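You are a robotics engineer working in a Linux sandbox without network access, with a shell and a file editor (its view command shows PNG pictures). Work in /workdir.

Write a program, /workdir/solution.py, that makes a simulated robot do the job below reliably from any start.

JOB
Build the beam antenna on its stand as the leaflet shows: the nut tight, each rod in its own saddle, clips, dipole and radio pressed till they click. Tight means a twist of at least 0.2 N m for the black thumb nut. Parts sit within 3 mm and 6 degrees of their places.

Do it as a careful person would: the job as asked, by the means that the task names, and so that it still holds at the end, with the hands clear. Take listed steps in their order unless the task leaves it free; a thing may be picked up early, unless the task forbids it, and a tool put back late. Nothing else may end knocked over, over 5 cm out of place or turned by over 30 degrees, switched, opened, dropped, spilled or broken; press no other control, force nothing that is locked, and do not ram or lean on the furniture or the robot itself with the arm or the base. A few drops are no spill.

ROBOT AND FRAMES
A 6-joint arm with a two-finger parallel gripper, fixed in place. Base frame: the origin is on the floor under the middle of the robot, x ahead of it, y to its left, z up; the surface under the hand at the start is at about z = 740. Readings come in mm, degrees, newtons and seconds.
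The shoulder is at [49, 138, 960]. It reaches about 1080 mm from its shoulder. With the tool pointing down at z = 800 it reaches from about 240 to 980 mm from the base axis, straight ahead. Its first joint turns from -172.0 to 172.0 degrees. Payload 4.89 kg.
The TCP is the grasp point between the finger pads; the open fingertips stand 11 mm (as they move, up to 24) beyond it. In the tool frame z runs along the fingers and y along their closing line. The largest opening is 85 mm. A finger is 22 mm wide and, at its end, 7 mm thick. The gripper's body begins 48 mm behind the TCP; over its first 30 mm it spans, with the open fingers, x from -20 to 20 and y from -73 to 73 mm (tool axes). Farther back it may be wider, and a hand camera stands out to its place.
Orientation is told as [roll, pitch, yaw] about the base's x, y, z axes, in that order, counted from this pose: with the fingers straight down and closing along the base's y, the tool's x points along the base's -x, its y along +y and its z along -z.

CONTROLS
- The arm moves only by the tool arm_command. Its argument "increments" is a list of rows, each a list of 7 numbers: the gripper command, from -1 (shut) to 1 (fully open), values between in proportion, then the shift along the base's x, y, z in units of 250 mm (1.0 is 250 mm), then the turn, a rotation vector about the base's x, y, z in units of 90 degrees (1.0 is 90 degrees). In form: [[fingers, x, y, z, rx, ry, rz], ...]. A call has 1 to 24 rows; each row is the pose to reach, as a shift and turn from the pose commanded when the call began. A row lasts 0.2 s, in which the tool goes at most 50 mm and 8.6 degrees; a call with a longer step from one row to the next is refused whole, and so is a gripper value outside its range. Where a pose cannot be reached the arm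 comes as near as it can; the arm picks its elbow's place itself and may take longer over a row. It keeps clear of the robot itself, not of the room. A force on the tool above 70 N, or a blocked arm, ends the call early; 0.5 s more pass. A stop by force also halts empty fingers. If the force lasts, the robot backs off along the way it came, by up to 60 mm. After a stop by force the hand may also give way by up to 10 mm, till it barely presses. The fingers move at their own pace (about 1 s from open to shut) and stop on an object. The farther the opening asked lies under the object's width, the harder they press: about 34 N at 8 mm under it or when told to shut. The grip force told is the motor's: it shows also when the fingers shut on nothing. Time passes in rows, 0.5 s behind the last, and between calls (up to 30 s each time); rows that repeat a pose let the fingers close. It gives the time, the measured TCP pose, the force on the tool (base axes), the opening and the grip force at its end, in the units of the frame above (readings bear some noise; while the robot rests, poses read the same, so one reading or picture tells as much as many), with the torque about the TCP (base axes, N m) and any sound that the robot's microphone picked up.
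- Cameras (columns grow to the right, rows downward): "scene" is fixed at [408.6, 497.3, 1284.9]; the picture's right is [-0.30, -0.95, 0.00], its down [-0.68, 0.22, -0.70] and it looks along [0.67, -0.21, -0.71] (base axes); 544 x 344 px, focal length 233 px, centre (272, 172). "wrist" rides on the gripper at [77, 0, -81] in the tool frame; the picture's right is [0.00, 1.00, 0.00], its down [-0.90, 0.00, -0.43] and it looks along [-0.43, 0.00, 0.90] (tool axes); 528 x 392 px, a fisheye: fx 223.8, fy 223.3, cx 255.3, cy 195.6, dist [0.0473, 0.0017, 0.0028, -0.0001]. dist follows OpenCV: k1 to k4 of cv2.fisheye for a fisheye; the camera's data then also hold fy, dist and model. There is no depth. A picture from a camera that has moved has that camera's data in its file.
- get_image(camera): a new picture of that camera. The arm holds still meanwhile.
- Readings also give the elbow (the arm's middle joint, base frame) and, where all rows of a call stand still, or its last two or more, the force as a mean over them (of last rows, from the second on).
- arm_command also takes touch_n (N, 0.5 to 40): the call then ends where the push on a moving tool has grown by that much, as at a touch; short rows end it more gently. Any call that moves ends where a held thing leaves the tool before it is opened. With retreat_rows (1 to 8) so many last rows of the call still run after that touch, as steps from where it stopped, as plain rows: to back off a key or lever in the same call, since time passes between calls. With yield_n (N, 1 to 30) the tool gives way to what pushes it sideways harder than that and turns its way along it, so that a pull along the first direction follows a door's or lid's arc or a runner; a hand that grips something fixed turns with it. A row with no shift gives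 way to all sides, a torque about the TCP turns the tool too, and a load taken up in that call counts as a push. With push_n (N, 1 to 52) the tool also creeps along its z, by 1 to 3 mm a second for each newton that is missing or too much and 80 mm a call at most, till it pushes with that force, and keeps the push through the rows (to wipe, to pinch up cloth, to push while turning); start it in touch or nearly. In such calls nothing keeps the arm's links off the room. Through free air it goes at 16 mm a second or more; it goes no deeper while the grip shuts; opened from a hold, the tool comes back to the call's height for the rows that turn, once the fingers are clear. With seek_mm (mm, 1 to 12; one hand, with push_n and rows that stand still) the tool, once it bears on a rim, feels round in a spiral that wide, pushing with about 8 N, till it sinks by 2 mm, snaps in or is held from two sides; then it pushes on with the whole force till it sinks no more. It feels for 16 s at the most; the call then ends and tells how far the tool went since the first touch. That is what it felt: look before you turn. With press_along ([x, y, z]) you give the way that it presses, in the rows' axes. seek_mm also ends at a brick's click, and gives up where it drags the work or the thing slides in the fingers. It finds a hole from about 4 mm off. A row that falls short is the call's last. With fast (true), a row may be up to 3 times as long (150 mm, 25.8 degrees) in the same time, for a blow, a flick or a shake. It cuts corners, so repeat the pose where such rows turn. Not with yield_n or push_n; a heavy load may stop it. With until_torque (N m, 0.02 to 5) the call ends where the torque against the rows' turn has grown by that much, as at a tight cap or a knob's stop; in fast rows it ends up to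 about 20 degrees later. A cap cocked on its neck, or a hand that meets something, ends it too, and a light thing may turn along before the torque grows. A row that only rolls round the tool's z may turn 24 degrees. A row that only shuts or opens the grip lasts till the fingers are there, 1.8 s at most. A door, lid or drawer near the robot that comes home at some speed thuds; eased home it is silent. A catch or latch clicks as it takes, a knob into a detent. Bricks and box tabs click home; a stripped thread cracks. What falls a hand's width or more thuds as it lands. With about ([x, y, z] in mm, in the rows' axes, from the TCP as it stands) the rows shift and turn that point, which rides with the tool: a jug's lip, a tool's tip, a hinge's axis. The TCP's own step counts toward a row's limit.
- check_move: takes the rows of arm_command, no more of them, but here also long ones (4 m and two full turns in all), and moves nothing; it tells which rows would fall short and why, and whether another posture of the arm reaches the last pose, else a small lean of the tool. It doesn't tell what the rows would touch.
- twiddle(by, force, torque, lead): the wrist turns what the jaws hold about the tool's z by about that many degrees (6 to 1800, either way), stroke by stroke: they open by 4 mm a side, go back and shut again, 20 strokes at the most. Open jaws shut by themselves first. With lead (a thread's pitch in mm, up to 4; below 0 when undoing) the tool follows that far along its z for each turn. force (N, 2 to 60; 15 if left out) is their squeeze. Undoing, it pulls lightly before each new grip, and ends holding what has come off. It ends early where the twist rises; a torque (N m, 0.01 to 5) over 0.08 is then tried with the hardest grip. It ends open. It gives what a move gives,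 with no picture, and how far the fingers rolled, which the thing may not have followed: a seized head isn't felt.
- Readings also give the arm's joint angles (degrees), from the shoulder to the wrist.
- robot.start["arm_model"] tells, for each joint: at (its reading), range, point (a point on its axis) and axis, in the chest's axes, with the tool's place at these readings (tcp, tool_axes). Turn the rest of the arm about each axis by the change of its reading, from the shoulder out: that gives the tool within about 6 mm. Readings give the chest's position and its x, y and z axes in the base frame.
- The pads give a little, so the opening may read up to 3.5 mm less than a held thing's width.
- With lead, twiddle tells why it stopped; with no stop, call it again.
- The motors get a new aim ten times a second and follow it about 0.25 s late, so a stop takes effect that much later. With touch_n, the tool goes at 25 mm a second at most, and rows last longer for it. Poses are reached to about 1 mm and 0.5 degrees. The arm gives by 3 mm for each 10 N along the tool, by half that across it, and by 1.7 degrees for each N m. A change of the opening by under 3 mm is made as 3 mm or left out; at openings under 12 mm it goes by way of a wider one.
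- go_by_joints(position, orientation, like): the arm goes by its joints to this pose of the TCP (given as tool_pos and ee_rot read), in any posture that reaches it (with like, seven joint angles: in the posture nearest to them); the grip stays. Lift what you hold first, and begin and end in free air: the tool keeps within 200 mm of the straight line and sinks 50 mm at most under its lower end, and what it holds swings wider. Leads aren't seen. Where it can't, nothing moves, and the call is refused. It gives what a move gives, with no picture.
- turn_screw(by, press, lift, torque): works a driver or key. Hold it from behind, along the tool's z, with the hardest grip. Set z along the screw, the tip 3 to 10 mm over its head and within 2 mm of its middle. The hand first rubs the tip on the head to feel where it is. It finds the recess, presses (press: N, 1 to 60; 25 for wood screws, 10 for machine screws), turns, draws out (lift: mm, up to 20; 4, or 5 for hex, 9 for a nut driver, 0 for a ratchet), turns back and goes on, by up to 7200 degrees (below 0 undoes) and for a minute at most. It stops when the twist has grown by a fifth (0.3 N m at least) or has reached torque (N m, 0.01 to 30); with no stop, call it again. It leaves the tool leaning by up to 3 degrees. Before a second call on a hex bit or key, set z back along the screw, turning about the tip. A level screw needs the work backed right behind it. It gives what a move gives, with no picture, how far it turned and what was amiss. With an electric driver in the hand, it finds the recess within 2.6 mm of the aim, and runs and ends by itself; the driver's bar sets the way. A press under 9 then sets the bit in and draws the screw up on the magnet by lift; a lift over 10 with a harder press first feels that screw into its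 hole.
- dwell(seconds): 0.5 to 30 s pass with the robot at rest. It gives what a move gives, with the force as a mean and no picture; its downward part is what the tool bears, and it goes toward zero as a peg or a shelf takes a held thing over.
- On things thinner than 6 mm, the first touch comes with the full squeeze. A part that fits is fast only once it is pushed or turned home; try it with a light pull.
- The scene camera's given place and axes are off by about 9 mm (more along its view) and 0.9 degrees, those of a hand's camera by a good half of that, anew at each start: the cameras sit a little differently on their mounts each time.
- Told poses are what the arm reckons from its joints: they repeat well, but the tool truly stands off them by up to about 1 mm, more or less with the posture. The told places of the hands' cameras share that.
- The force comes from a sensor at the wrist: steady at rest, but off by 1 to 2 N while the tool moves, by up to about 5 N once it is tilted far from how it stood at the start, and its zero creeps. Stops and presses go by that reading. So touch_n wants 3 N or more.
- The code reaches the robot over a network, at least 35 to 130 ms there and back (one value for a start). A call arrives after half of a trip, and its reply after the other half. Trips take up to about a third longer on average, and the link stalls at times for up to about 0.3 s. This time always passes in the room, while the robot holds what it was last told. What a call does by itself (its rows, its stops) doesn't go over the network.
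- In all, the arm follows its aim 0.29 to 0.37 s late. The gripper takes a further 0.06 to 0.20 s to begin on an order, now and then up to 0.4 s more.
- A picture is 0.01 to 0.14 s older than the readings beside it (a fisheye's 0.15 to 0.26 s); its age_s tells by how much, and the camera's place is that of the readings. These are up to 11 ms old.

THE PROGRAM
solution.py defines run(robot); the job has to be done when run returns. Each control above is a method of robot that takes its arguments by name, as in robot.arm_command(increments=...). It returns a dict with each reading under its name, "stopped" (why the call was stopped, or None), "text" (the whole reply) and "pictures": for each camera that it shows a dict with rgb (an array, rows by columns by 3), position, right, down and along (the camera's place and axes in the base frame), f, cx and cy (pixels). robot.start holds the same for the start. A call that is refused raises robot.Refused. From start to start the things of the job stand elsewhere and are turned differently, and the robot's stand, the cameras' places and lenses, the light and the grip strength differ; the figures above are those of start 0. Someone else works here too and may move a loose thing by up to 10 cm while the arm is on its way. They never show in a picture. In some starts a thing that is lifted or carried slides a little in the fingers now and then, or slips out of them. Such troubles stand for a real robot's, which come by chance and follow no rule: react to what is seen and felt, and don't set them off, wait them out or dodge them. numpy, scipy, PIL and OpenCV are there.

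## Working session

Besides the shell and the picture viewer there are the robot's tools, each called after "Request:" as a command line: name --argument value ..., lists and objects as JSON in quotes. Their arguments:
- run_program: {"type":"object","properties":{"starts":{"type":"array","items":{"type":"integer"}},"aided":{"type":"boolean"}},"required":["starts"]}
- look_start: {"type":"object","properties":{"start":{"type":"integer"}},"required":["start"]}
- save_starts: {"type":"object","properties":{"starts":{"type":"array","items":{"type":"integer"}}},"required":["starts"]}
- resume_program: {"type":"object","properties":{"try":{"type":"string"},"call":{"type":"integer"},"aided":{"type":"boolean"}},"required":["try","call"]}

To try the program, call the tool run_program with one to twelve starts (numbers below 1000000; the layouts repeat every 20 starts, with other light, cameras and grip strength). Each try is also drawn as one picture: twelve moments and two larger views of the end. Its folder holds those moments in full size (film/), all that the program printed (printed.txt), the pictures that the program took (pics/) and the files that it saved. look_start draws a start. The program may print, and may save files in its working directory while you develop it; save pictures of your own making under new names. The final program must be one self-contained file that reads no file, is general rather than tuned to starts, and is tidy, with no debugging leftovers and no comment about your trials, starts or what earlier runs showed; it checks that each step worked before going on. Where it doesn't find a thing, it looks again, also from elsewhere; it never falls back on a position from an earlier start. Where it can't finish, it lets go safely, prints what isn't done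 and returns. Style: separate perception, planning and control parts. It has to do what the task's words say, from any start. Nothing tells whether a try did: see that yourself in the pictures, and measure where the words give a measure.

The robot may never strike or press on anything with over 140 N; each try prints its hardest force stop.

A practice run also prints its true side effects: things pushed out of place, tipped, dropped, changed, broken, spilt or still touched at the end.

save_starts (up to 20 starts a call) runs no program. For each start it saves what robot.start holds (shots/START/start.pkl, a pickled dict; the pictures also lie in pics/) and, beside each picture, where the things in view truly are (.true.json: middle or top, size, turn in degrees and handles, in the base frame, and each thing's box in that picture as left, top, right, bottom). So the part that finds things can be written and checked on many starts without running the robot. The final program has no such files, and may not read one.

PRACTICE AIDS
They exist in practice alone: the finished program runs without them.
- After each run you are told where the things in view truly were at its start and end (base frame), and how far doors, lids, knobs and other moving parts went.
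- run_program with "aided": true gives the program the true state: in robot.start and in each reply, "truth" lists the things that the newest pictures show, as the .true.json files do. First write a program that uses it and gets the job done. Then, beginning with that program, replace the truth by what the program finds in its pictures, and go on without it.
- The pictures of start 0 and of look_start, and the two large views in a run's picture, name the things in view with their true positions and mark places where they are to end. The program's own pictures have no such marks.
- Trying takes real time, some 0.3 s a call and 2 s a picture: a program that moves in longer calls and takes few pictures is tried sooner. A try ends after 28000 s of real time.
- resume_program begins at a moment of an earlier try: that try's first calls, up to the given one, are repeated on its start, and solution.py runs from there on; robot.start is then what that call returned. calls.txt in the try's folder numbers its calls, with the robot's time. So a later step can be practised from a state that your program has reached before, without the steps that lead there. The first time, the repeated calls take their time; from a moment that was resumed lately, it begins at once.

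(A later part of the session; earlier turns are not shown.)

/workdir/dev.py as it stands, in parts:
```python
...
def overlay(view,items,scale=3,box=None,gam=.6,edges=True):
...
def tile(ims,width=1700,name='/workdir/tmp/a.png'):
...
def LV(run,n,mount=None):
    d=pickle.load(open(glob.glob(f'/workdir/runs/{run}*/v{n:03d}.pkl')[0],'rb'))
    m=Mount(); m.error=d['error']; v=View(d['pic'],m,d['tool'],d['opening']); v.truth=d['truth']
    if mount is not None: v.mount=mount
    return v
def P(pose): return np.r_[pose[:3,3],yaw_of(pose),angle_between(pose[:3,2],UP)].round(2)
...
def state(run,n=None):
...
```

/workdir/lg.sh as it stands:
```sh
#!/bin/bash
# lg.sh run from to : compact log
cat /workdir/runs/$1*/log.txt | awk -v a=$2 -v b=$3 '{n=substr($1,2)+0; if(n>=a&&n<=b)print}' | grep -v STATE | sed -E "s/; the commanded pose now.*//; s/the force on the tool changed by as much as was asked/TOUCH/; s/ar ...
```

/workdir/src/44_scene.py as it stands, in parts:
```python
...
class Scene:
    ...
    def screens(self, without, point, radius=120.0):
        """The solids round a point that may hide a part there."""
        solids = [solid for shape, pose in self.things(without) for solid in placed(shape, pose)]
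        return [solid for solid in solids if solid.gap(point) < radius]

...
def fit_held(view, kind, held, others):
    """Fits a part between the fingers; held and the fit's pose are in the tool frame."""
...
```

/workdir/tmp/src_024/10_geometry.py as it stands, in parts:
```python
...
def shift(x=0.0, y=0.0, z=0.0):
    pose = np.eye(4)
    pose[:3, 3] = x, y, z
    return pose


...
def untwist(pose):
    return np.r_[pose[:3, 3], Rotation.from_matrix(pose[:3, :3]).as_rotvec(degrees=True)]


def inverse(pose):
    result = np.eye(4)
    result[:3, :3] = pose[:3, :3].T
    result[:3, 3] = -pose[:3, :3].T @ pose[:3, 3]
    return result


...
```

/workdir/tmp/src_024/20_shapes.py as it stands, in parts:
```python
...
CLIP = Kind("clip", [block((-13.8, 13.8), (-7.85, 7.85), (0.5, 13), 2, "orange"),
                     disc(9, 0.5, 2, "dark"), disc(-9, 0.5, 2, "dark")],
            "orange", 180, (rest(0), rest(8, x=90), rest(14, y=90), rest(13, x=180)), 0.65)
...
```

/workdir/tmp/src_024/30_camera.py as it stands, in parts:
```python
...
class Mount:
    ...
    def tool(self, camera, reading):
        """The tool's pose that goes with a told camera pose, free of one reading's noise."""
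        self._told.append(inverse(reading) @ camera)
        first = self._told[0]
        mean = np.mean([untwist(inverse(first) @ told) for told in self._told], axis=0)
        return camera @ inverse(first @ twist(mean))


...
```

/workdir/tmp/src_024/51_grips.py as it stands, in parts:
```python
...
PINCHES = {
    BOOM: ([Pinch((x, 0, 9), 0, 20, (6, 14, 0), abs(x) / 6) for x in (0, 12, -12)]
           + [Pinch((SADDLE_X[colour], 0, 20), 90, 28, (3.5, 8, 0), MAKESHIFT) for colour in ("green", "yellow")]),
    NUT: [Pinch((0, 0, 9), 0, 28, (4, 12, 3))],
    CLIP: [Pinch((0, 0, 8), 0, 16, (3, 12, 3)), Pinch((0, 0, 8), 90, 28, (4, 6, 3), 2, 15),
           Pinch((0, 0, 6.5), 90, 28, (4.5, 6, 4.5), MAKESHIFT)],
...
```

Request:
run_program --starts '[132,133,134,135,136,137,138,139,140,143,146,148]' --aided true

```text
start 132: the program ran to its end; ended at 896 s after 433 calls; force stops 0; side effects: none; picture: runs/024_start132/film.png
truly, at the start (base frame, mm): antenna boom middle [762.0, 367.0, 755.0], turned -98.0 degrees; red antenna rod middle [657.0, 17.0, 759.0], turned -82.0 degrees; yellow antenna rod middle [642.0, 124.0, 759.0], turned -82.0 degrees; green antenna rod middle [663.0, -18.0, 759.0], turned -82.0 degrees; blue antenna rod middle [647.0, 88.0, 759.0], turned -82.0 degrees; purple antenna rod middle [652.0, 53.0, 759.0], turned -82.0 degrees; black thumb nut middle [687.0, 222.0, 747.0], turned 53.0 degrees; orange rod clip middle [546.0, 487.0, 747.0], turned -61.0 degrees; orange rod clip middle [590.0, 385.0, 747.0], turned -121.0 degrees; orange rod clip middle [645.0, 454.0, 747.0], turned -104.0 degrees; orange rod clip middle [569.0, 321.0, 747.0], turned -79.0 degrees; orange rod clip middle [577.0, 210.0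, 747.0], turned -100.0 degrees; white dipole block middle [872.0, -67.0, 750.0], turned -98.0 degrees; teal link radio middle [881.0, 51.0, 773.0], turned -83.0 degrees; rod rest middle [652.0, 52.0, 750.0], turned -82.0 degrees
truly, at the end (base frame, mm): antenna boom middle [670.0, 340.0, 809.0], turned -90.0 degrees; red antenna rod middle [671.0, 490.0, 814.0], turned -90.0 degrees; yellow antenna rod middle [671.0, 380.0, 814.0], turned -90.0 degrees; green antenna rod middle [671.0, 298.0, 814.0], turned -90.0 degrees; blue antenna rod middle [670.0, 244.0, 814.0], turned -90.0 degrees; purple antenna rod middle [671.0, 190.0, 814.0], turned -90.0 degrees; black thumb nut middle [670.0, 340.0, 816.0], turned -11.0 degrees; orange rod clip middle [670.0, 190.0, 825.0], turned -90.0 degrees; orange rod clip middle [670.0, 244.0, 825.0], turned -90.0 degrees; orange rod clip middle [670.0, 298.0, 825.0], turned -90.0 degrees; orange rod clip middle [670.0, 490.0, 825.0], turned 90.0 degrees; orange rod clip middle [670.0, 380.0, 825.0], turned -90.0 degrees; white dipole block middle [670.0, 435.0, 822.0], turned -90.0 degrees; teal link radio middle [670.0, 435.0, 849.0], turned -53.0 degrees; rod rest middle [652.0, 53.0, 750.0], turned -82.0 degrees; plug stand middle [881.0, 51.0, 748.0], turned -83.0 degrees
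Setback: stopped in row 4: the held thing left the tool.
Setback: stopped in row 7: the held thing left the tool.
The antenna is built.

start 133: the program ran to its end; ended at 667 s after 346 calls; force stops 0; side effects: none; picture: runs/024_start133/film.png
truly, at the start (base frame, mm): antenna boom middle [747.0, 351.0, 755.0], turned -88.0 degrees; red antenna rod middle [602.0, 21.0, 759.0], turned -69.0 degrees; yellow antenna rod middle [564.0, 122.0, 759.0], turned -69.0 degrees; green antenna rod middle [615.0, -13.0, 759.0], turned -69.0 degrees; blue antenna rod middle [577.0, 88.0, 759.0], turned -69.0 degrees; purple antenna rod middle [590.0, 55.0, 759.0], turned -69.0 degrees; black thumb nut middle [562.0, 489.0, 747.0], turned -130.0 degrees; orange rod clip middle [529.0, 555.0, 747.0], turned -66.0 degrees; orange rod clip middle [479.0, 547.0, 747.0], turned -63.0 degrees; orange rod clip middle [531.0, 327.0, 747.0], turned -63.0 degrees; orange rod clip middle [538.0, 244.0, 747.0], turned -84.0 degrees; orange rod clip middle [514.0, 418.0, 747.0], turned -100.0 degrees; white dipole block middle [727.0, 76.0, 750.0], turned -3.0 degrees; teal link radio middle [803.0, 49.0, 773.0], turned -97.0 degrees; rod rest middle [590.0, 54.0, 750.0], turned -69.0 degrees; plug stand middle [803.0, 49.0, 748.0], turned -97.0 degrees
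truly, at the end (base frame, mm): antenna boom middle [620.0, 390.0, 809.0], turned -90.0 degrees; red antenna rod middle [621.0, 540.0, 814.0], turned -90.0 degrees; yellow antenna rod middle [621.0, 430.0, 814.0], turned -90.0 degrees; green antenna rod middle [621.0, 348.0, 814.0], turned -90.0 degrees; blue antenna rod middle [620.0, 294.0, 814.0], turned -90.0 degrees; purple antenna rod middle [620.0, 240.0, 814.0], turned -90.0 degrees; black thumb nut middle [620.0, 390.0, 816.0], turned 148.0 degrees; orange rod clip middle [620.0, 294.0, 825.0], turned -90.0 degrees; orange rod clip middle [620.0, 240.0, 825.0], turned -90.0 degrees; orange rod clip middle [620.0, 540.0, 825.0], turned -90.0 degrees; orange rod clip middle [620.0, 430.0, 825.0], turned -91.0 degrees; orange rod clip middle [620.0, 348.0, 825.0], turned -90.0 degrees; white dipole block middle [620.0, 485.0, 822.0], turned 90.0 degrees; teal link radio middle [620.0, 485.0, 849.0], turned -67.0 degrees; rod rest middle [590.0, 54.0, 750.0], turned -69.0 degrees; leaflet middle [929.0, 341.0, 873.0], turned -90.0 degrees
Setback: the clip isn't between the fingers.
Setback: the clip has slid too far in the fingers.
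The antenna is built.

start 134: the program ran to its end; ended at 859 s after 417 calls; force stops 0; side effects: none; picture: runs/024_start134/film.png
truly, at the start (base frame, mm): antenna boom middle [866.0, 389.0, 755.0], turned -81.0 degrees; red antenna rod middle [691.0, 190.0, 759.0], turned -100.0 degrees; yellow antenna rod middle [710.0, 296.0, 759.0], turned -100.0 degrees; green antenna rod middle [685.0, 155.0, 759.0], turned -100.0 degrees; blue antenna rod middle [704.0, 261.0, 759.0], turned -100.0 degrees; purple antenna rod middle [698.0, 225.0, 759.0], turned -100.0 degrees; black thumb nut middle [670.0, 567.0, 747.0], turned 91.0 degrees; orange rod clip middle [573.0, 627.0, 747.0], turned -94.0 degrees; orange rod clip middle [623.0, 468.0, 747.0], turned -72.0 degrees; orange rod clip middle [642.0, 414.0, 747.0], turned -81.0 degrees; orange rod clip middle [579.0, 483.0, 747.0], turned -74.0 degrees; orange rod clip middle [622.0, 364.0, 747.0], turned -74.0 degrees; white dipole block middle [949.0, 29.0, 750.0], turned 159.0 degrees; teal link radio middle [842.0, 112.0, 773.0], turned -57.0 degrees; rod rest middle [697.0, 225.0, 750.0], turned -100.0 degrees; plug stand middle [842.0, 112.0, 748.0], turned -57.0 degrees
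truly, at the end (base frame, mm): antenna boom middle [720.0, 440.0, 809.0], turned -90.0 degrees; red antenna rod middle [719.0, 590.0, 814.0], turned -90.0 degrees; yellow antenna rod middle [720.0, 480.0, 814.0], turned -90.0 degrees; green antenna rod middle [720.0, 398.0, 814.0], turned -90.0 degrees; blue antenna rod middle [720.0, 345.0, 814.0], turned -90.0 degrees; purple antenna rod middle [720.0, 290.0, 814.0], turned -90.0 degrees; black thumb nut middle [720.0, 440.0, 816.0], turned 13.0 degrees; orange rod clip middle [720.0, 480.0, 825.0], turned -90.0 degrees; orange rod clip middle [720.0, 290.0, 825.0], turned -90.0 degrees; orange rod clip middle [720.0, 344.0, 825.0], turned -90.0 degrees; orange rod clip middle [720.0, 398.0, 825.0], turned -90.0 degrees; orange rod clip middle [720.0, 590.0, 825.0], turned -90.0 degrees; white dipole block middle [720.0, 535.0, 822.0], turned 90.0 degrees; teal link radio middle [720.0, 535.0, 849.0], turned -28.0 degrees; rod rest middle [697.0, 225.0, 750.0], turned -100.0 degrees; plug stand middle [842.0, 112.0, 748.0], turned -57.0 degrees
Setback: stopped in row 5: the held thing left the tool.
The antenna is built.

start 135: the program ran to its end; ended at 674 s after 334 calls; force stops 0; side effects: none; picture: runs/024_start135/film.png
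truly, at the start (base frame, mm): antenna boom middle [774.0, 266.0, 755.0], turned -93.0 degrees; red antenna rod middle [597.0, 44.0, 759.0], turned -76.0 degrees; yellow antenna rod middle [572.0, 149.0, 759.0], turned -76.0 degrees; green antenna rod middle [606.0, 9.0, 759.0], turned -76.0 degrees; blue antenna rod middle [580.0, 114.0, 759.0], turned -76.0 degrees; purple antenna rod middle [589.0, 79.0, 759.0], turned -76.0 degrees; black thumb nut middle [650.0, -58.0, 747.0], turned -176.0 degrees; orange rod clip middle [642.0, 430.0, 747.0], turned -68.0 degrees; orange rod clip middle [566.0, 497.0, 747.0], turned -58.0 degrees; orange rod clip middle [567.0, 448.0, 747.0], turned -87.0 degrees; orange rod clip middle [603.0, 278.0, 747.0], turned -64.0 degrees; orange rod clip middle [550.0, 278.0, 747.0], turned -71.0 degrees; white dipole block middle [837.0, -68.0, 750.0], turned 5.0 degrees; teal link radio middle [725.0, 33.0, 773.0], turned -121.0 degrees; rod rest middle [589.0, 79.0, 750.0], turned -76.0 degrees
truly, at the end (base frame, mm): antenna boom middle [670.0, 340.0, 809.0], turned -90.0 degrees; red antenna rod middle [670.0, 490.0, 814.0], turned -90.0 degrees; yellow antenna rod middle [671.0, 380.0, 814.0], turned -90.0 degrees; green antenna rod middle [670.0, 298.0, 814.0], turned -90.0 degrees; blue antenna rod middle [670.0, 244.0, 814.0], turned -90.0 degrees; purple antenna rod middle [671.0, 190.0, 814.0], turned -89.0 degrees; black thumb nut middle [670.0, 340.0, 816.0], turned 137.0 degrees; orange rod clip middle [670.0, 190.0, 825.0], turned 90.0 degrees; orange rod clip middle [670.0, 244.0, 825.0], turned -90.0 degrees; orange rod clip middle [670.0, 298.0, 825.0], turned -90.0 degrees; orange rod clip middle [670.0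, 490.0, 825.0], turned 91.0 degrees; orange rod clip middle [670.0, 380.0, 825.0], turned -90.0 degrees; white dipole block middle [670.0, 435.0, 822.0], turned 90.0 degrees; teal link radio middle [670.0, 435.0, 849.0], turned -91.0 degrees; rod rest middle [589.0, 80.0, 750.0], turned -76.0 degrees; plug stand middle [725.0, 33.0, 748.0], turned -121.0 degrees
The antenna is built.

start 136: the program ran to its end; ended at 689 s after 346 calls; force stops 0; side effects: none; picture: runs/024_start136/film.png
truly, at the start (base frame, mm): antenna boom middle [871.0, 401.0, 755.0], turned -77.0 degrees; red antenna rod middle [709.0, 22.0, 759.0], turned -72.0 degrees; yellow antenna rod middle [676.0, 125.0, 759.0], turned -72.0 degrees; green antenna rod middle [720.0, -12.0, 759.0], turned -72.0 degrees; blue antenna rod middle [687.0, 91.0, 759.0], turned -72.0 degrees; purple antenna rod middle [698.0, 57.0, 759.0], turned -72.0 degrees; black thumb nut middle [773.0, 295.0, 747.0], turned -57.0 degrees; orange rod clip middle [599.0, 543.0, 747.0], turned -115.0 degrees; orange rod clip middle [654.0, 297.0, 747.0], turned -54.0 degrees; orange rod clip middle [626.0, 355.0, 747.0], turned -61.0 degrees; orange rod clip middle [578.0, 425.0, 747.0], turned -52.0 degrees; white dipole block middle [890.0, -8.0, 750.0], turned 45.0 degrees; teal link radio middle [862.0, 129.0, 773.0], turned -108.0 degrees
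truly, at the end (base frame, mm): antenna boom middle [720.0, 390.0, 809.0], turned -90.0 degrees; red antenna rod middle [720.0, 540.0, 814.0], turned -90.0 degrees; yellow antenna rod middle [720.0, 430.0, 814.0], turned -90.0 degrees; green antenna rod middle [720.0, 348.0, 814.0], turned -90.0 degrees; blue antenna rod middle [721.0, 294.0, 814.0], turned -90.0 degrees; purple antenna rod middle [721.0, 240.0, 814.0], turned -90.0 degrees; black thumb nut middle [720.0, 390.0, 816.0], turned -141.0 degrees; orange rod clip middle [720.0, 294.0, 825.0], turned -90.0 degrees; orange rod clip middle [720.0, 240.0, 825.0], turned -90.0 degrees; orange rod clip middle [720.0, 430.0, 825.0], turned 90.0 degrees; orange rod clip middle [719.0, 540.0, 825.0], turned 90.0 degrees; orange rod clip middle [720.0, 348.0, 825.0], turned 90.0 degrees; white dipole block middle [720.0, 485.0, 822.0], turned 90.0 degrees; teal link radio middle [720.0, 485.0, 849.0], turned -78.0 degrees; rod rest middle [698.0, 56.0, 750.0], turned -72.0 degrees; plug stand middle [862.0, 129.0, 748.0], turned -108.0 degrees
Setback: the clip isn't between the fingers.
The antenna is built.

start 137: the program ran to its end; ended at 673 s after 337 calls; force stops 0; side effects: none; picture: runs/024_start137/film.png
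truly, at the start (base frame, mm): antenna boom middle [812.0, 295.0, 755.0], turned -77.0 degrees; red antenna rod middle [592.0, -74.0, 759.0], turned -109.0 degrees; yellow antenna rod middle [627.0, 28.0, 759.0], turned -109.0 degrees; green antenna rod middle [581.0, -109.0, 759.0], turned -109.0 degrees; blue antenna rod middle [616.0, -6.0, 759.0], turned -109.0 degrees; purple antenna rod middle [604.0, -40.0, 759.0], turned -109.0 degrees; black thumb nut middle [582.0, 194.0, 747.0], turned 92.0 degrees; orange rod clip middle [631.0, 463.0, 747.0], turned -77.0 degrees; orange rod clip middle [656.0, 383.0, 747.0], turned -115.0 degrees; orange rod clip middle [592.0, 248.0, 747.0], turned -64.0 degrees; orange rod clip middle [518.0, 254.0, 747.0], turned -76.0 degrees; orange rod clip middle [557.0, 125.0, 747.0], turned -113.0 degrees; white dipole block middle [777.0, -28.0, 750.0], turned -3.0 degrees; teal link radio middle [854.0, -17.0, 773.0], turned -117.0 degrees; rod rest middle [604.0, -41.0, 750.0], turned -109.0 degrees
truly, at the end (base frame, mm): antenna boom middle [670.0, 290.0, 809.0], turned -90.0 degrees; red antenna rod middle [670.0, 439.0, 814.0], turned -90.0 degrees; yellow antenna rod middle [670.0, 330.0, 814.0], turned -90.0 degrees; green antenna rod middle [670.0, 247.0, 814.0], turned -90.0 degrees; blue antenna rod middle [670.0, 194.0, 814.0], turned -90.0 degrees; purple antenna rod middle [670.0, 140.0, 814.0], turned -90.0 degrees; black thumb nut middle [670.0, 290.0, 816.0], turned 7.0 degrees; orange rod clip middle [670.0, 194.0, 825.0], turned -90.0 degrees; orange rod clip middle [670.0, 140.0, 825.0], turned -90.0 degrees; orange rod clip middle [670.0, 330.0, 825.0], turned 90.0 degrees; orange rod clip middle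 [670.0, 248.0, 825.0], turned -90.0 degrees; orange rod clip middle [670.0, 440.0, 825.0], turned -90.0 degrees; white dipole block middle [670.0, 385.0, 822.0], turned 90.0 degrees; teal link radio middle [670.0, 385.0, 849.0], turned -87.0 degrees; rod rest middle [604.0, -41.0, 750.0], turned -109.0 degrees; plug stand middle [854.0, -17.0, 748.0], turned -117.0 degrees
The antenna is built.

start 138: the program ran to its end; ended at 624 s after 320 calls; force stops 0; side effects: none; picture: runs/024_start138/film.png
truly, at the start (base frame, mm): antenna boom middle [673.0, 371.0, 755.0], turned -97.0 degrees; red antenna rod middle [500.0, -24.0, 759.0], turned -95.0 degrees; yellow antenna rod middle [509.0, 83.0, 759.0], turned -95.0 degrees; green antenna rod middle [497.0, -60.0, 759.0], turned -95.0 degrees; blue antenna rod middle [506.0, 48.0, 759.0], turned -95.0 degrees; purple antenna rod middle [503.0, 12.0, 759.0], turned -95.0 degrees; black thumb nut middle [516.0, 232.0, 747.0], turned -142.0 degrees; orange rod clip middle [565.0, 505.0, 747.0], turned -78.0 degrees; orange rod clip middle [456.0, 521.0, 747.0], turned -90.0 degrees; orange rod clip middle [436.0, 413.0, 747.0], turned -56.0 degrees; orange rod clip middle [482.0, 346.0, 747.0], turned -63.0 degrees; orange rod clip middle [454.0, 276.0, 747.0], turned -56.0 degrees; white dipole block middle [648.0, 12.0, 750.0], turned 15.0 degrees; teal link radio middle [730.0, 98.0, 773.0], turned -89.0 degrees; rod rest middle [503.0, 11.0, 750.0], turned -95.0 degrees; plug stand middle [730.0, 98.0, 748.0], turned -89.0 degrees
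truly, at the end (base frame, mm): antenna boom middle [570.0, 340.0, 809.0], turned -90.0 degrees; red antenna rod middle [570.0, 490.0, 814.0], turned -90.0 degrees; yellow antenna rod middle [570.0, 380.0, 814.0], turned -90.0 degrees; green antenna rod middle [571.0, 298.0, 814.0], turned -90.0 degrees; blue antenna rod middle [571.0, 244.0, 814.0], turned -90.0 degrees; purple antenna rod middle [570.0, 190.0, 814.0], turned -90.0 degrees; black thumb nut middle [570.0, 340.0, 816.0], turned 138.0 degrees; orange rod clip middle [570.0, 298.0, 825.0], turned -90.0 degrees; orange rod clip middle [570.0, 190.0, 825.0], turned -90.0 degrees; orange rod clip middle [570.0, 244.0, 825.0], turned -90.0 degrees; orange rod clip middle [570.0, 490.0, 825.0], turned 90.0 degrees; orange rod clip middle [570.0, 380.0, 825.0], turned -90.0 degrees; white dipole block middle [570.0, 435.0, 822.0], turned 90.0 degrees; teal link radio middle [570.0, 435.0, 849.0], turned -60.0 degrees; rod rest middle [503.0, 12.0, 750.0], turned -95.0 degrees; plug stand middle [730.0, 98.0, 748.0], turned -89.0 degrees
The antenna is built.

start 139: the program ran to its end; ended at 695 s after 335 calls; force stops 0; side effects: none; picture: runs/024_start139/film.png
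truly, at the start (base frame, mm): antenna boom middle [834.0, 465.0, 755.0], turned -99.0 degrees; red antenna rod middle [600.0, 110.0, 759.0], turned -110.0 degrees; yellow antenna rod middle [637.0, 211.0, 759.0], turned -110.0 degrees; green antenna rod middle [587.0, 76.0, 759.0], turned -110.0 degrees; blue antenna rod middle [625.0, 177.0, 759.0], turned -110.0 degrees; purple antenna rod middle [612.0, 143.0, 759.0], turned -110.0 degrees; black thumb nut middle [721.0, 522.0, 747.0], turned -34.0 degrees; orange rod clip middle [581.0, 583.0, 747.0], turned -68.0 degrees; orange rod clip middle [519.0, 571.0, 747.0], turned -57.0 degrees; orange rod clip middle [582.0, 439.0, 747.0], turned -68.0 degrees; orange rod clip middle [570.0, 532.0, 747.0], turned -72.0 degrees; orange rod clip middle [523.0, 376.0, 747.0], turned -80.0 degrees; white dipole block middle [754.0, 355.0, 750.0], turned -4.0 degrees; teal link radio middle [798.0, 107.0, 773.0], turned -64.0 degrees; rod rest middle [612.0, 143.0, 750.0], turned -110.0 degrees; plug stand middle [798.0, 107.0, 748.0], turned -64.0 degrees
truly, at the end (base frame, mm): antenna boom middle [670.0, 440.0, 809.0], turned -90.0 degrees; red antenna rod middle [670.0, 590.0, 814.0], turned -90.0 degrees; yellow antenna rod middle [670.0, 480.0, 814.0], turned -90.0 degrees; green antenna rod middle [670.0, 398.0, 814.0], turned -90.0 degrees; blue antenna rod middle [670.0, 344.0, 814.0], turned -90.0 degrees; purple antenna rod middle [670.0, 290.0, 814.0], turned -90.0 degrees; black thumb nut middle [670.0, 440.0, 816.0], turned -119.0 degrees; orange rod clip middle [670.0, 480.0, 825.0], turned -90.0 degrees; orange rod clip middle [670.0, 290.0, 825.0], turned -90.0 degrees; orange rod clip middle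 [670.0, 344.0, 825.0], turned -90.0 degrees; orange rod clip middle [670.0, 398.0, 825.0], turned -90.0 degrees; orange rod clip middle [670.0, 590.0, 825.0], turned -90.0 degrees; white dipole block middle [670.0, 535.0, 822.0], turned -90.0 degrees; teal link radio middle [670.0, 535.0, 849.0], turned -34.0 degrees; rod rest middle [612.0, 143.0, 750.0], turned -110.0 degrees; plug stand middle [798.0, 108.0, 748.0], turned -64.0 degrees
The antenna is built.

start 140: the program ran to its end; ended at 673 s after 321 calls; force stops 0; side effects: none; picture: runs/024_start140/film.png
truly, at the start (base frame, mm): antenna boom middle [811.0, 306.0, 755.0], turned -81.0 degrees; red antenna rod middle [634.0, 73.0, 759.0], turned -52.0 degrees; yellow antenna rod middle [568.0, 158.0, 759.0], turned -52.0 degrees; green antenna rod middle [656.0, 44.0, 759.0], turned -52.0 degrees; blue antenna rod middle [590.0, 130.0, 759.0], turned -52.0 degrees; purple antenna rod middle [612.0, 101.0, 759.0], turned -52.0 degrees; black thumb nut middle [591.0, 401.0, 747.0], turned -23.0 degrees; orange rod clip middle [636.0, 565.0, 747.0], turned -112.0 degrees; orange rod clip middle [568.0, 477.0, 747.0], turned -70.0 degrees; orange rod clip middle [549.0, 534.0, 747.0], turned -68.0 degrees; orange rod clip middle [511.0, 463.0, 747.0], turned -73.0 degrees; orange rod clip middle [513.0, 277.0, 747.0], turned -92.0 degrees; white dipole block middle [676.0, 293.0, 750.0], turned 73.0 degrees; teal link radio middle [923.0, 115.0, 773.0], turned -123.0 degrees
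truly, at the end (base frame, mm): antenna boom middle [670.0, 390.0, 809.0], turned -90.0 degrees; red antenna rod middle [671.0, 540.0, 814.0], turned -90.0 degrees; yellow antenna rod middle [671.0, 430.0, 814.0], turned -90.0 degrees; green antenna rod middle [670.0, 348.0, 814.0], turned -91.0 degrees; blue antenna rod middle [670.0, 294.0, 814.0], turned -90.0 degrees; purple antenna rod middle [670.0, 240.0, 814.0], turned -90.0 degrees; black thumb nut middle [670.0, 390.0, 816.0], turned -128.0 degrees; orange rod clip middle [670.0, 294.0, 825.0], turned -89.0 degrees; orange rod clip middle [670.0, 348.0, 825.0], turned -91.0 degrees; orange rod clip middle [671.0, 430.0, 825.0], turned -90.0 degrees; orange rod clip middle [670.0, 240.0, 825.0], turned -90.0 degrees; orange rod clip middle [671.0, 540.0, 825.0], turned -90.0 degrees; white dipole block middle [671.0, 485.0, 822.0], turned 90.0 degrees; teal link radio middle [671.0, 485.0, 849.0], turned -93.0 degrees; rod rest middle [612.0, 101.0, 750.0], turned -52.0 degrees; leaflet middle [1007.0, 379.0, 873.0], turned -85.0 degrees
The antenna is built.

start 143: the program ran to its end; ended at 688 s after 354 calls; force stops 0; side effects: none; picture: runs/024_start143/film.png
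truly, at the start (base frame, mm): antenna boom middle [727.0, 304.0, 755.0], turned -91.0 degrees; red antenna rod middle [609.0, -26.0, 759.0], turned -91.0 degrees; yellow antenna rod middle [610.0, 82.0, 759.0], turned -91.0 degrees; green antenna rod middle [609.0, -62.0, 759.0], turned -91.0 degrees; blue antenna rod middle [610.0, 46.0, 759.0], turned -91.0 degrees; purple antenna rod middle [610.0, 10.0, 759.0], turned -91.0 degrees; black thumb nut middle [662.0, -179.0, 747.0], turned -111.0 degrees; orange rod clip middle [536.0, 384.0, 747.0], turned -118.0 degrees; orange rod clip middle [475.0, 374.0, 747.0], turned -96.0 degrees; orange rod clip middle [565.0, 450.0, 747.0], turned -94.0 degrees; orange rod clip middle [521.0, 279.0, 747.0], turned -105.0 degrees; orange rod clip middle [538.0, 209.0, 747.0], turned -93.0 degrees; white dipole block middle [737.0, 16.0, 750.0], turned 174.0 degrees; teal link radio middle [835.0, -15.0, 773.0], turned -97.0 degrees
truly, at the end (base frame, mm): antenna boom middle [620.0, 290.0, 809.0], turned -90.0 degrees; red antenna rod middle [620.0, 440.0, 814.0], turned -90.0 degrees; yellow antenna rod middle [621.0, 330.0, 814.0], turned -90.0 degrees; green antenna rod middle [620.0, 248.0, 814.0], turned -90.0 degrees; blue antenna rod middle [621.0, 194.0, 814.0], turned -90.0 degrees; purple antenna rod middle [620.0, 140.0, 814.0], turned -90.0 degrees; black thumb nut middle [620.0, 290.0, 816.0], turned -158.0 degrees; orange rod clip middle [620.0, 194.0, 825.0], turned -90.0 degrees; orange rod clip middle [620.0, 248.0, 825.0], turned -90.0 degrees; orange rod clip middle [620.0, 140.0, 825.0], turned -90.0 degrees; orange rod clip middle [620.0, 440.0, 825.0], turned -90.0 degrees; orange rod clip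 middle [620.0, 330.0, 825.0], turned -90.0 degrees; white dipole block middle [620.0, 385.0, 822.0], turned -90.0 degrees; teal link radio middle [620.0, 385.0, 849.0], turned -68.0 degrees; rod rest middle [610.0, 9.0, 750.0], turned -91.0 degrees
The antenna is built.

start 146: the program ran to its end; ended at 715 s after 346 calls; force stops 0; side effects: none; picture: runs/024_start146/film.png
truly, at the start (base frame, mm): antenna boom middle [804.0, 423.0, 755.0], turned -98.0 degrees; red antenna rod middle [669.0, 39.0, 759.0], turned -90.0 degrees; yellow antenna rod middle [668.0, 147.0, 759.0], turned -90.0 degrees; green antenna rod middle [669.0, 3.0, 759.0], turned -90.0 degrees; blue antenna rod middle [668.0, 111.0, 759.0], turned -90.0 degrees; purple antenna rod middle [668.0, 75.0, 759.0], turned -90.0 degrees; black thumb nut middle [884.0, -38.0, 747.0], turned -37.0 degrees; orange rod clip middle [654.0, 424.0, 747.0], turned -92.0 degrees; orange rod clip middle [675.0, 494.0, 747.0], turned -72.0 degrees; orange rod clip middle [641.0, 549.0, 747.0], turned -75.0 degrees; orange rod clip middle [651.0, 308.0, 747.0], turned -113.0 degrees; orange rod clip middle [672.0, 197.0, 747.0], turned -110.0 degrees; white dipole block middle [821.0, 76.0, 750.0], turned -8.0 degrees; teal link radio middle [893.0, 126.0, 773.0], turned -93.0 degrees
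truly, at the end (base frame, mm): antenna boom middle [720.0, 390.0, 809.0], turned -90.0 degrees; red antenna rod middle [718.0, 540.0, 814.0], turned -90.0 degrees; yellow antenna rod middle [719.0, 430.0, 814.0], turned -89.0 degrees; green antenna rod middle [720.0, 348.0, 814.0], turned -89.0 degrees; blue antenna rod middle [721.0, 294.0, 814.0], turned -90.0 degrees; purple antenna rod middle [721.0, 240.0, 814.0], turned -90.0 degrees; black thumb nut middle [720.0, 390.0, 816.0], turned -118.0 degrees; orange rod clip middle [720.0, 348.0, 825.0], turned 90.0 degrees; orange rod clip middle [721.0, 240.0, 825.0], turned -90.0 degrees; orange rod clip middle [720.0, 294.0, 825.0], turned -89.0 degrees; orange rod clip middle [719.0, 540.0, 825.0], turned -90.0 degrees; orange rod clip middle [719.0, 430.0, 825.0], turned -89.0 degrees; white dipole block middle [719.0, 485.0, 822.0], turned -90.0 degrees; teal link radio middle [719.0, 485.0, 849.0], turned -63.0 degrees; rod rest middle [668.0, 75.0, 750.0], turned -90.0 degrees; plug stand middle [893.0, 126.0, 748.0], turned -93.0 degrees
The antenna is built.

start 148: the program ran to its end; ended at 752 s after 370 calls; force stops 0; side effects: none; picture: runs/024_start148/film.png
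truly, at the start (base frame, mm): antenna boom middle [763.0, 412.0, 755.0], turned -91.0 degrees; red antenna rod middle [639.0, 209.0, 759.0], turned -98.0 degrees; yellow antenna rod middle [654.0, 316.0, 759.0], turned -98.0 degrees; green antenna rod middle [634.0, 173.0, 759.0], turned -98.0 degrees; blue antenna rod middle [649.0, 280.0, 759.0], turned -98.0 degrees; purple antenna rod middle [644.0, 244.0, 759.0], turned -98.0 degrees; black thumb nut middle [605.0, 6.0, 747.0], turned 74.0 degrees; orange rod clip middle [536.0, 546.0, 747.0], turned -112.0 degrees; orange rod clip middle [583.0, 570.0, 747.0], turned -71.0 degrees; orange rod clip middle [525.0, 440.0, 747.0], turned -77.0 degrees; orange rod clip middle [481.0, 494.0, 747.0], turned -68.0 degrees; orange rod clip middle [537.0, 287.0, 747.0], turned -128.0 degrees; white dipole block middle [666.0, 56.0, 750.0], turned -7.0 degrees; teal link radio middle [784.0, 171.0, 773.0], turned -103.0 degrees
truly, at the end (base frame, mm): antenna boom middle [620.0, 440.0, 809.0], turned -90.0 degrees; red antenna rod middle [620.0, 591.0, 814.0], turned -90.0 degrees; yellow antenna rod middle [620.0, 481.0, 814.0], turned -90.0 degrees; green antenna rod middle [621.0, 398.0, 814.0], turned -90.0 degrees; blue antenna rod middle [620.0, 345.0, 814.0], turned -90.0 degrees; purple antenna rod middle [621.0, 291.0, 814.0], turned -90.0 degrees; black thumb nut middle [620.0, 440.0, 816.0], turned -11.0 degrees; orange rod clip middle [620.0, 398.0, 825.0], turned -90.0 degrees; orange rod clip middle [620.0, 344.0, 825.0], turned -90.0 degrees; orange rod clip middle [620.0, 480.0, 825.0], turned -90.0 degrees; orange rod clip middle [621.0, 290.0, 825.0], turned -90.0 degrees; orange rod clip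 middle [620.0, 590.0, 825.0], turned -90.0 degrees; white dipole block middle [620.0, 535.0, 822.0], turned 90.0 degrees; teal link radio middle [620.0, 535.0, 849.0], turned -72.0 degrees; rod rest middle [644.0, 245.0, 750.0], turned -98.0 degrees; plug stand middle [784.0, 171.0, 748.0], turned -103.0 degrees
The antenna is built.
```

```bash
cd /workdir; grep -E "seek_mm|pop" runs/024*/log.txt | sed -E "s/runs.//; s/.log.txt.//; s/ [0-9]+s\]/]/; s/ +/ /g; s/'//g; s/arm_com//" | cut -c1-220; echo; grep -h "twiddle" runs/024*/log.txt | sed -E "s/ [0-9]+s\]/]/; s/ +/ /g; s/'//g; s/\{.*\}//" | cut -c1-260; echo; grep -E "held|SETBACK|way" runs/024_start133/log.txt | grep -B3 -A4 "slid" | cut -c1-180; grep -hE "push_n': 7" -A1 runs/024*/log.txt | grep gap | awk '{print $NF}' | sort -n | tr '\n' ' '; grep -c PUSH_HOME runs/024*/log.txt | tr '\n' ' '
```

```text
024_start134[312 v74]  6 {push_n: 8, seek_mm: 3} [718.7 589. 848.8 0.21 1.34] F [0.3 1.9 0.8] T [-0.13 0.03 0. ] w 28.1 t 669.9 the tool went since the first touch: [-1.6, -0.4, -4.2] stopped in row 6: it sank and bears 
024_start136[238 v43]  6 {push_n: 8, seek_mm: 3} [719. 540. 848.9 89.99 1.22] F [-0.3 0.9 2.4] T [ 0.04 -0.14 0.01] w 16.0 t 494.9 the tool went since the first touch: [-1.4, -1.3, -4.1] stopped in row 6: it sank and bea
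024_start143[238 v42]  6 {push_n: 8, seek_mm: 3} [619.4 442.5 849.6 90.12 6.6 ] F [-0.7 0.4 2.2] T [ 0. -0.01 0.04] w 16.0 t 477.5 the tool went since the first touch: [0.3, 1.1, -5.0] stopped in row 6: it sank and bears
024_start146[79 v20]  6 {push_n: 8, seek_mm: 3} [719.3 390.6 821.9 89. 1.02] F [1. 1.3 0.4] T [-0.08 -0.02 0.04] w 20.0 t 160.9 the tool went since the first touch: [-0.6, -0.4, 0.0] stopped in row 6: it sank and bears a
024_start148[295 v55]  6 {push_n: 8, seek_mm: 3} [620. 398.5 851.2 90.39 1.36] F [-0.5 0.4 1.7] T [ 0.05 -0.03 0. ] w 16.0 t 613.5 the tool went since the first touch: [-0.8, -2.3, -4.2] stopped in row 6: it sank and bea

[185 v33] twiddle 0  [669.9 339.4 838.2 -77.5 0.22] F [0.4 0. 0. ] T [0. 0.04 0. ] w 42.0 t 422.0 fingers rolled: 17.0 strokes: 2 stopped: the twist at the wrist rose to the torque asked for
[148 v24] twiddle 0  [620.2 390.2 838.2 -98.2 0.14] F [ 0.6 0.1 -0.3] T [-0.03 0.09 -0.01] w 41.2 t 325.5 fingers rolled: 62.0 strokes: 2 stopped: the twist at the wrist rose to the torque asked for
[203 v46] twiddle 0  [720. 440.2 838.4 -99.1 0.22] F [ 1. 0.9 -0.9] T [-0.12 0.14 0.01] w 42.0 t 469.4 fingers rolled: 62.0 strokes: 2 stopped: the twist at the wrist rose to the torque asked for
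[149 v22] twiddle 0  [670.4 339.4 838.6 -64.5 0.22] F [ 0. -0.4 1. ] T [0.05 0. 0. ] w 39.2 t 338.5 fingers rolled: 1.0 strokes: 2 stopped: the twist at the wrist rose to the torque asked for
[157 v25] twiddle 0  [719.8 390.4 838.3 -72.5 0.2] F [-0.4 -0.2 0.4] T [ 0.04 -0.07 0.01] w 38.8 t 346.7 fingers rolled: 8.0 strokes: 2 stopped: the twist at the wrist rose to the torque asked for
[146 v22] twiddle 0  [669.7 290.2 838.2 -96.5 0.1] F [-0.3 0.5 -0.1] T [-0.04 -0.02 0. ] w 41.6 t 319.2 fingers rolled: 76.0 strokes: 2
[150 v22] twiddle 0  [669.7 290.4 838.4 -60.1 0.1] F [-0.3 0.5 0. ] T [-0.06 -0.03 0. ] w 40.3 t 337.7 fingers rolled: 0.0 strokes: 2 stopped: the twist at the wrist rose to the torque asked for
[136 v21] twiddle 0  [569.7 340.4 838.4 -68.9 0. ] F [ 0.2 -0.2 -0.2] T [ 0.04 0.01 -0.02] w 42.0 t 304.1 fingers rolled: 39.0 strokes: 2 stopped: the twist at the wrist rose to the torque asked for
[148 v23] twiddle 0  [670.1 440.8 839. -90.7 0.14] F [ 0.4 -0.8 0.3] T [0.11 0.04 0.01] w 41.3 t 341.5 fingers rolled: 76.0 strokes: 2
[152 v23] twiddle 0  [670.2 440.2 838.6 -52.9 0.2] F [ 0.4 -0.8 0. ] T [ 0.11 0.04 -0.02] w 40.2 t 362.1 fingers rolled: 38.0 strokes: 2 stopped: the twist at the wrist rose to the torque asked for
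[137 v21] twiddle 0  [670.1 390.5 839. -84.7 0.36] F [-0.6 -1.2 -0.1] T [ 0.19 -0.09 0.02] w 41.7 t 330.2 fingers rolled: 17.0 strokes: 2 stopped: the twist at the wrist rose to the torque asked for
[158 v24] twiddle 0  [619.6 290.4 839. -63.1 0.2] F [0.1 0.4 0.5] T [-0.08 0.04 0.02] w 41.5 t 340.2 fingers rolled: 26.0 strokes: 2 stopped: the twist at the wrist rose to the torque asked for
[159 v24] twiddle 0  [719.6 390.9 838.4 -93.4 0.14] F [0. 0.1 0.2] T [-0.01 0. 0. ] w 41.1 t 360.7 fingers rolled: 54.0 strokes: 2 stopped: the twist at the wrist rose to the torque asked for
[179 v30] twiddle 0  [620.2 440. 838.5 -76.8 0.2] F [ 0.2 -0.3 0.1] T [0.03 0.03 0. ] w 41.2 t 399.7 fingers rolled: 17.0 strokes: 2 stopped: the twist at the wrist rose to the torque asked for

[256 v48 22s] held [-0.01  0.26 -0.09 -0.   -0.03 -0.21] 1.00/43
[264 v49 23s] way (0, 0, 8) 0 open 32.0 back 50.0 [480.21 473.37 769.13  23.33   0.  ] > [619.82 293.16 847.35  89.76   0.  ]
[272 v51 23s] held [ 2.4   0.49  3.15  0.05 -5.5   0.14] 0.95/38
[272 v51 23s] SETBACK the clip has slid too far in the fingers
[275 v52 23s] held [-0.08 -0.02 -0.13  0.    0.06 -0.03] 0.96/50
[279 v52 23s] way (0, 0, 8) 0 open 32.0 back 50.0 [480.13 472.48 769.07  23.35   0.  ] > [619.82 293.16 847.35  89.76   0.  ]
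[287 v54 23s] held [-0.16  0.2   0.04  0.01  0.    0.06] 0.85/21
[294 v55 24s] way (0, 0, 8) 90 open 44.0 back 50.0 [479.55 546.68 767.49  27.4    0.  ] > [619.59 239.16 845.65  -0.24   0.  ]
0.72 0.77 0.87 0.91 0.99 1.01 1.04 1.11 1.13 1.13 1.19 1.28 1.36 1.44 1.52 1.71 1.97 2.33 5.64 5.71 7.47 7.53 runs/024_start132/log.txt:0 runs/024_start133/log.txt:0 runs/024_start134/log.txt:0 runs/024_start135/log.txt:0 runs/024_start136/log.txt:0 runs/024_start137/log.txt:0 runs/024_start138/log.txt:0 runs/024_start139/log.txt:0 runs/024_start140/log.txt:0 runs/024_start143/log.txt:1 runs/024_start146/log.txt:0 runs/024_start148/log.txt:0 
```

```bash
cd /workdir; ./lg.sh 024_start143 226 258 210; echo; ./lg.sh 024_start136 231 243 200;  echo; ./lg.sh 024_start148 288 299 200
```

```text
[226 v40] seated purple rod True [-0.18 -0.52 0.05 0. 0. -0.06] 0.99/164
[226 v40] MOUNT clip [479.59 229.56 740. -150.47 0. ]
[226 v40] way (0, 0, 8) 0 open 32.0 back 50.0 [479.59 229.56 769.13 29.53 0. ] > [619.89 439.24 847.01 89.96 0. ]
[227 v40] 1 [643.4 140.2 885.6 0.2 0.3] F [-0.1 0.8 0.2] T [-0.1 0. 0.01] w 31.6 t 456.3
[228 v40] 11 [479.3 229.3 819.1 29.8 0.2] F [-0.1 0.7 0.5] T [-0.09 0.03 0.03] w 31.6 t 459.2
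[229 v41] refit True [479.97 228.8 739.97 -150.44 0. ] was [479.59 229.56 740. -150.47 0. ] 1.00/67
[230 v41] 14 {touch_n: 5.0} [479.9 228.7 769.4 29.8 0.2] F [-0.1 0.7 0.4] T [-0.08 0. 0.01] w 31.6 t 462.8
[231 v41] 1 [479.9 228.7 769.4 29.8 0.2] F [-0.4 0.4 0.1] T [-0.04 -0.04 0.02] w 16.0 t 464.1
[232 v41] 4 {touch_n: 12} [480.1 228.7 785.2 29.8 0.2] F [-0.6 0.8 -0.1] T [-0.11 -0.06 -0.01] w 16.0 t 465.6
[233 v41] 15 [619.9 438.7 866.1 90.1 0.28] F [-0.3 -0.1 0.1] T [0.01 -0.01 0.04] w 16.0 t 469.3
[234 v42] held [-2.03 0.38 -1.39 0.03 6.93 0.05] 0.77/31
[234 v42] sighted [-0.17 0.48 0.33] 0.03 0.70/75
[235 v42] 4 [619.3 441.6 859.8 90.11 7.1 ] F [-0.2 0.5 0.5] T [-0.09 0.01 0.04] w 16.0 t 471.1
[236 v42] 7 {touch_n: 4} [619.4 441.5 854.7 90.11 7. ] F [-0.2 1.1 0.6] T [-0.13 -0.05 0.04] w 16.0 t 472.7 stopped in row 5: TOUCH
[236 v42] gap 5.64
[237 v42] 5 {push_n: 7} [619.4 441.5 854.7 90.11 7. ] F [-1.3 -0.1 6.8] T [-0.09 0.03 0.04] w 16.0 t 474.4
[237 v42] gap 5.64
[238 v42] 6 {push_n: 8, seek_mm: 3} [619.4 442.5 849.6 90.12 6.6 ] F [-0.7 0.4 2.2] T [0. -0.01 0.04] w 16.0 t 477.5 the tool went since the first touch: [0.3, 1.1, -5.0] stopped in row 6: it sank and bears aga
[239 v42] 3 [619.6 442.7 849.7 90.09 6.9 ] F [-0.5 0.7 3.1] T [-0.04 -0.05 0.04] w 16.0 t 478.8
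[239 v42] gap 0.63
[239 v42] gap 0.96
[240 v42] 8 {push_n: 18} [619.8 442.9 848.7 90.2 6.7] F [-3.5 -2.5 17.6] T [0.07 0.09 0.08] w 16.0 t 481.1
[241 v42] 8 {push_n: 25} [619.9 442.8 848.7 90.1 6.6] F [-5.2 -3.6 23.7] T [0.09 0.12 0.08] w 16.0 t 483.4
[242 v42] 8 {push_n: 31} [619.9 442.7 848.3 90.1 6.5] F [-6.6 -5. 29.9] T [0.11 0.17 0.06] w 16.0 t 485.7
[243 v42] 5 {push_n: 1.5} [619.9 442.9 849.2 90.09 6.9 ] F [-0.5 0.2 2.9] T [-0.03 -0.01 0.04] w 16.0 t 487.4
[244 v42] 1 [619.9 442.8 848.2 90.09 6.9 ] F [-0.1 0.6 0.4] T [-0.1 0. 0.03] w 23.1 t 488.5
[245 v42] 6 [620.1 449.3 898.4 90.09 6.9 ] F [-0.8 0.6 0.1] T [-0.11 -0.08 0.02] w 23.1 t 490.4
[246 v43] seated clip True [-0.37 0.09 0.04 0. -0. -0.22] 1.00/41
[246 v43] PUSH_HOME clip [619.89 439.24 817.88 -90.04 0. ]
[247 v43] 1 [620.1 449.3 898.3 90.09 6.9 ] F [-0.9 0.3 -0.1] T [-0.08 -0.1 0.02] w 0.0 t 491.8
[248 v43] 17 [619.6 438.9 868.7 -0.2 0.28] F [0.3 0.7 0.4] T [-0.08 0.07 0.05] w 0.0 t 495.9
[249 v43] 8 {touch_n: 4} [619.7 438.9 856.1 -0.1 0.22] F [0. 0.5 1.2] T [-0.05 0.01 0.01] w 0.0 t 498.5 stopped in row 8: TOUCH
[250 v43] 8 {push_n: 25} [619.5 439.2 854.6 -0.1 0.22] F [-5.3 -2.5 24.8] T [-0.15 0.22 0.02] w 0.0 t 500.8 heard: snap
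[251 v43] 5 {push_n: 1.5} [619.5 439.2 854.9 -0.1 0.22] F [0.5 0.3 0.9] T [-0.04 0.08 0.02] w 0.0 t 502.5
[252 v43] 5 [620.6 439.2 885.4 -0.1 0.28] F [-0.5 0.5 -0.2] T [-0.07 -0.04 0.01] w 0.0 t 504.2
[253 v43] 1 [620.6 439.2 885.4 -0.1 0.28] F [-0.5 0.5 -0.2] T [-0.07 -0.04 0.01] w 42.2 t 506.0
[254 v44] seated clip True [-0.09 -0.11 -0.03 -0. -0. -0.03] 0.87/52
[254 v44] MOUNT clip [495.59 165.56 740. -3.42 0. ]
[254 v44] way (0, 0, 8) 0 open 32.0 back 50.0 [495.59 165.56 769.13 -3.42 0. ] > [619.82 329.24 847.01 89.96 0. ]
[255 v44] 1 [620.6 439.2 885.4 -0.1 0.28] F [-0.7 0.6 0. ] T [-0.08 -0.08 0.01] w 32.0 t 507.2
[256 v44] 14 [495.7 165.2 818.5 -3.5 0. ] F [-0.4 0.7 0.6] T [-0.11 -0.02 0.02] w 32.0 t 510.7
[257 v45] refit True [495.59 164.88 740. -3.83 0. ] was [495.59 165.56 740. -3.42 0. ] 1.00/69
[258 v45] 14 {touch_n: 5.0} [495.6 164.8 768.9 -4. 0. ] F [-0.7 1.2 0.6] T [-0.2 -0.07 0.04] w 32.0 t 514.3

[231 v42] 1 [581.2 315.3 769.2 29. 0.42] F [-0.7 -0.1 0.8] T [0.03 -0.11 0.02] w 16.0 t 477.7
[232 v42] 4 {touch_n: 12} [581. 315.4 785.2 29. 0.42] F [-0.6 -0.3 -0.2] T [0.05 -0.09 0. ] w 16.0 t 479.2
[233 v42] 15 [719.1 540.1 866.1 90.1 0.32] F [-0.8 -0.2 0. ] T [0.03 -0.13 0.02] w 16.0 t 482.9
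[234 v43] held [-0.33 0.18 -0.03 0. 0.01 -0.11] 0.67/40
[234 v43] sighted [0.22 0.22 -0.02] 0.02 0.70/89
[235 v43] 4 [720.7 541.2 857.3 90. 0.32] F [-0.7 0.1 0.1] T [-0.01 -0.11 0.02] w 16.0 t 484.7
[236 v43] 7 {touch_n: 4} [720.5 541.2 853.1 90. 0.41] F [-1. -0.3 0.2] T [0.05 -0.09 0.01] w 16.0 t 486.4 stopped in row 6: TOUCH
[236 v43] gap 5.91
[237 v43] 5 {push_n: 7} [720.4 541.2 852.9 90. 0.45] F [-2.4 -0.7 7.1] T [-0.06 -0.07 -0.01] w 16.0 t 488.1
[237 v43] gap 5.71
[238 v43] 6 {push_n: 8, seek_mm: 3} [719. 540. 848.9 89.99 1.22] F [-0.3 0.9 2.4] T [0.04 -0.14 0.01] w 16.0 t 494.9 the tool went since the first touch: [-1.4, -1.3, -4.1] stopped in row 6: it sank a
[239 v43] 3 [719.3 540.4 848.9 90. 0.14] F [0.7 1. 0.5] T [0.05 -0.06 0. ] w 16.0 t 496.3
[239 v43] gap 1.71
[239 v43] gap 1.69
[240 v43] 8 {push_n: 18} [719.1 540.6 847.6 90. 0.45] F [-0.4 0.6 17.7] T [-0.09 0.01 0.01] w 16.0 t 498.6 heard: snap
[241 v43] 5 {push_n: 1.5} [719.2 540.6 847.6 90. 0.32] F [2.8 2.6 1.9] T [-0.02 -0.12 0.02] w 16.0 t 500.3
[242 v43] 1 [719.3 540.7 847.6 90.1 0.1] F [-0.5 0.4 0.7] T [-0.05 -0.09 0. ] w 23.2 t 501.8
[243 v43] 6 [718.2 540.1 897.1 90.1 0.1] F [-0.6 -0.2 -0.2] T [0.03 -0.1 0. ] w 23.2 t 503.8

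[288 v54] 1 [536.1 547.6 769.4 68.7 0.32] F [-0.3 -0.3 0.3] T [0.04 -0.02 0.01] w 16.0 t 594.7
[289 v54] 4 {touch_n: 12} [536.1 547.5 784.8 68.7 0.32] F [-0.1 -0.7 0.3] T [0.09 0. -0.01] w 16.0 t 596.2
[290 v54] 11 [620.8 399.3 867. 90.1 0.14] F [0. 0.3 -0.1] T [-0.06 0.02 0.01] w 16.0 t 599.2
[291 v55] held [-1.57 0.06 -0.13 -0.01 0.03 -0.03] 0.99/47
[291 v55] sighted [-0.14 0.36 0.12] -0.03 0.79/130
[292 v55] 4 [620.3 401.2 857.9 90.1 0.14] F [-0.1 -0.2 1.1] T [0.02 -0.01 0.02] w 16.0 t 601.1
[293 v55] 7 {touch_n: 4} [620.4 400.7 855.1 90.1 0.22] F [-0.4 -2.4 1.5] T [-0.05 0.04 0. ] w 16.0 t 602.5 stopped in row 5: TOUCH
[293 v55] gap 7.23
[294 v55] 5 {push_n: 7} [620.8 401. 855.4 90.1 0.32] F [-1.2 -1.6 6.6] T [-0.05 0.07 -0.02] w 16.0 t 604.3
[294 v55] gap 7.53
[295 v55] 6 {push_n: 8, seek_mm: 3} [620. 398.5 851.2 90.39 1.36] F [-0.5 0.4 1.7] T [0.05 -0.03 0. ] w 16.0 t 613.5 the tool went since the first touch: [-0.8, -2.3, -4.2] stopped in row 6: it sank a
[296 v55] 3 [620.1 399. 851.2 90.4 0.32] F [1. 3.2 0.1] T [0.17 -0.04 -0.01] w 16.0 t 614.8
[296 v55] gap 3.31
[296 v55] gap 3.43
[297 v55] 8 {push_n: 18} [620.2 399.6 849.6 90.4 0.22] F [-3. 1.2 17.7] T [-0.01 0.09 0.01] w 16.0 t 617.2 heard: snap
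[298 v55] 5 {push_n: 1.5} [620.2 399.6 849.6 90.4 0.14] F [0.4 2.6 2.8] T [0.09 -0.04 0. ] w 16.0 t 619.0
[299 v55] 1 [620.2 399.7 849.5 90.4 0.1] F [-0.1 -0.6 0.3] T [0.07 0. 0.01] w 23.1 t 621.0
```

```bash
cd /workdir; cat > tmp/t_h3.py <<'E'
exec(open('/workdir/dev.py').read())
ims=[]
for run,c,n in (('024_start143',226,42),('024_start136',226,43),('024_start148',288,55),('024_start133',264,51)):
    sc=state(run,c); p=[q for q in sc.parts if q.kind is CLIP and not q.mounted][0]
    v=LV(run,n)
    held=inverse(PINCHES[CLIP][0].tool(0,0))
    oth=sc.screens([p],v.tool[:3,3],200)
    f=fit_held(v,CLIP,held,oth); print(n,untwist(inverse(held)@f.pose),'%.2f/%d'%(f.share,f.count),[ (t['centre'],t['tilt']) for t in v.truth if 'clip' in t['name'] and t['centre'][2]>830])
    box=(225,190,290,262)
    ims+= [overlay(v,[],6,box),overlay(v,[(CLIP.solids,v.tool@held)],6,box),overlay(v,[(CLIP.solids,v.tool@f.pose)],6,box)]
    print(P(v.tool@held@shift(z=6.5)))
tile(ims,1250)
E
OMP_NUM_THREADS=1 python3 tmp/t_h3.py
```

```text
42 [ 2.09 -0.37 -1.65 -0.03 -6.79  0.05] 0.77/31 [([620.0, 439.0, 843.0], 0)]
[619.32 438.52 843.5   90.1    0.29]
43 [-0.74  0.11 -0.1   0.01  0.01 -0.05] 0.73/48 [([719.0, 540.0, 843.0], 1)]
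[719.29 540.26 843.47  90.06   0.31]
55 [-2.21  0.06 -0.21 -0.01  0.03 -0.02] 0.99/48 [([621.0, 398.0, 842.0], 1)]
[621.26 399.44 844.54  90.07   0.16]
51 [ 0.23 -0.21  0.04 -0.01 -0.01  0.06] 0.84/19 [([620.0, 294.0, 843.0], 0)]
[620.29 293.49 842.41  89.43   0.25]
```

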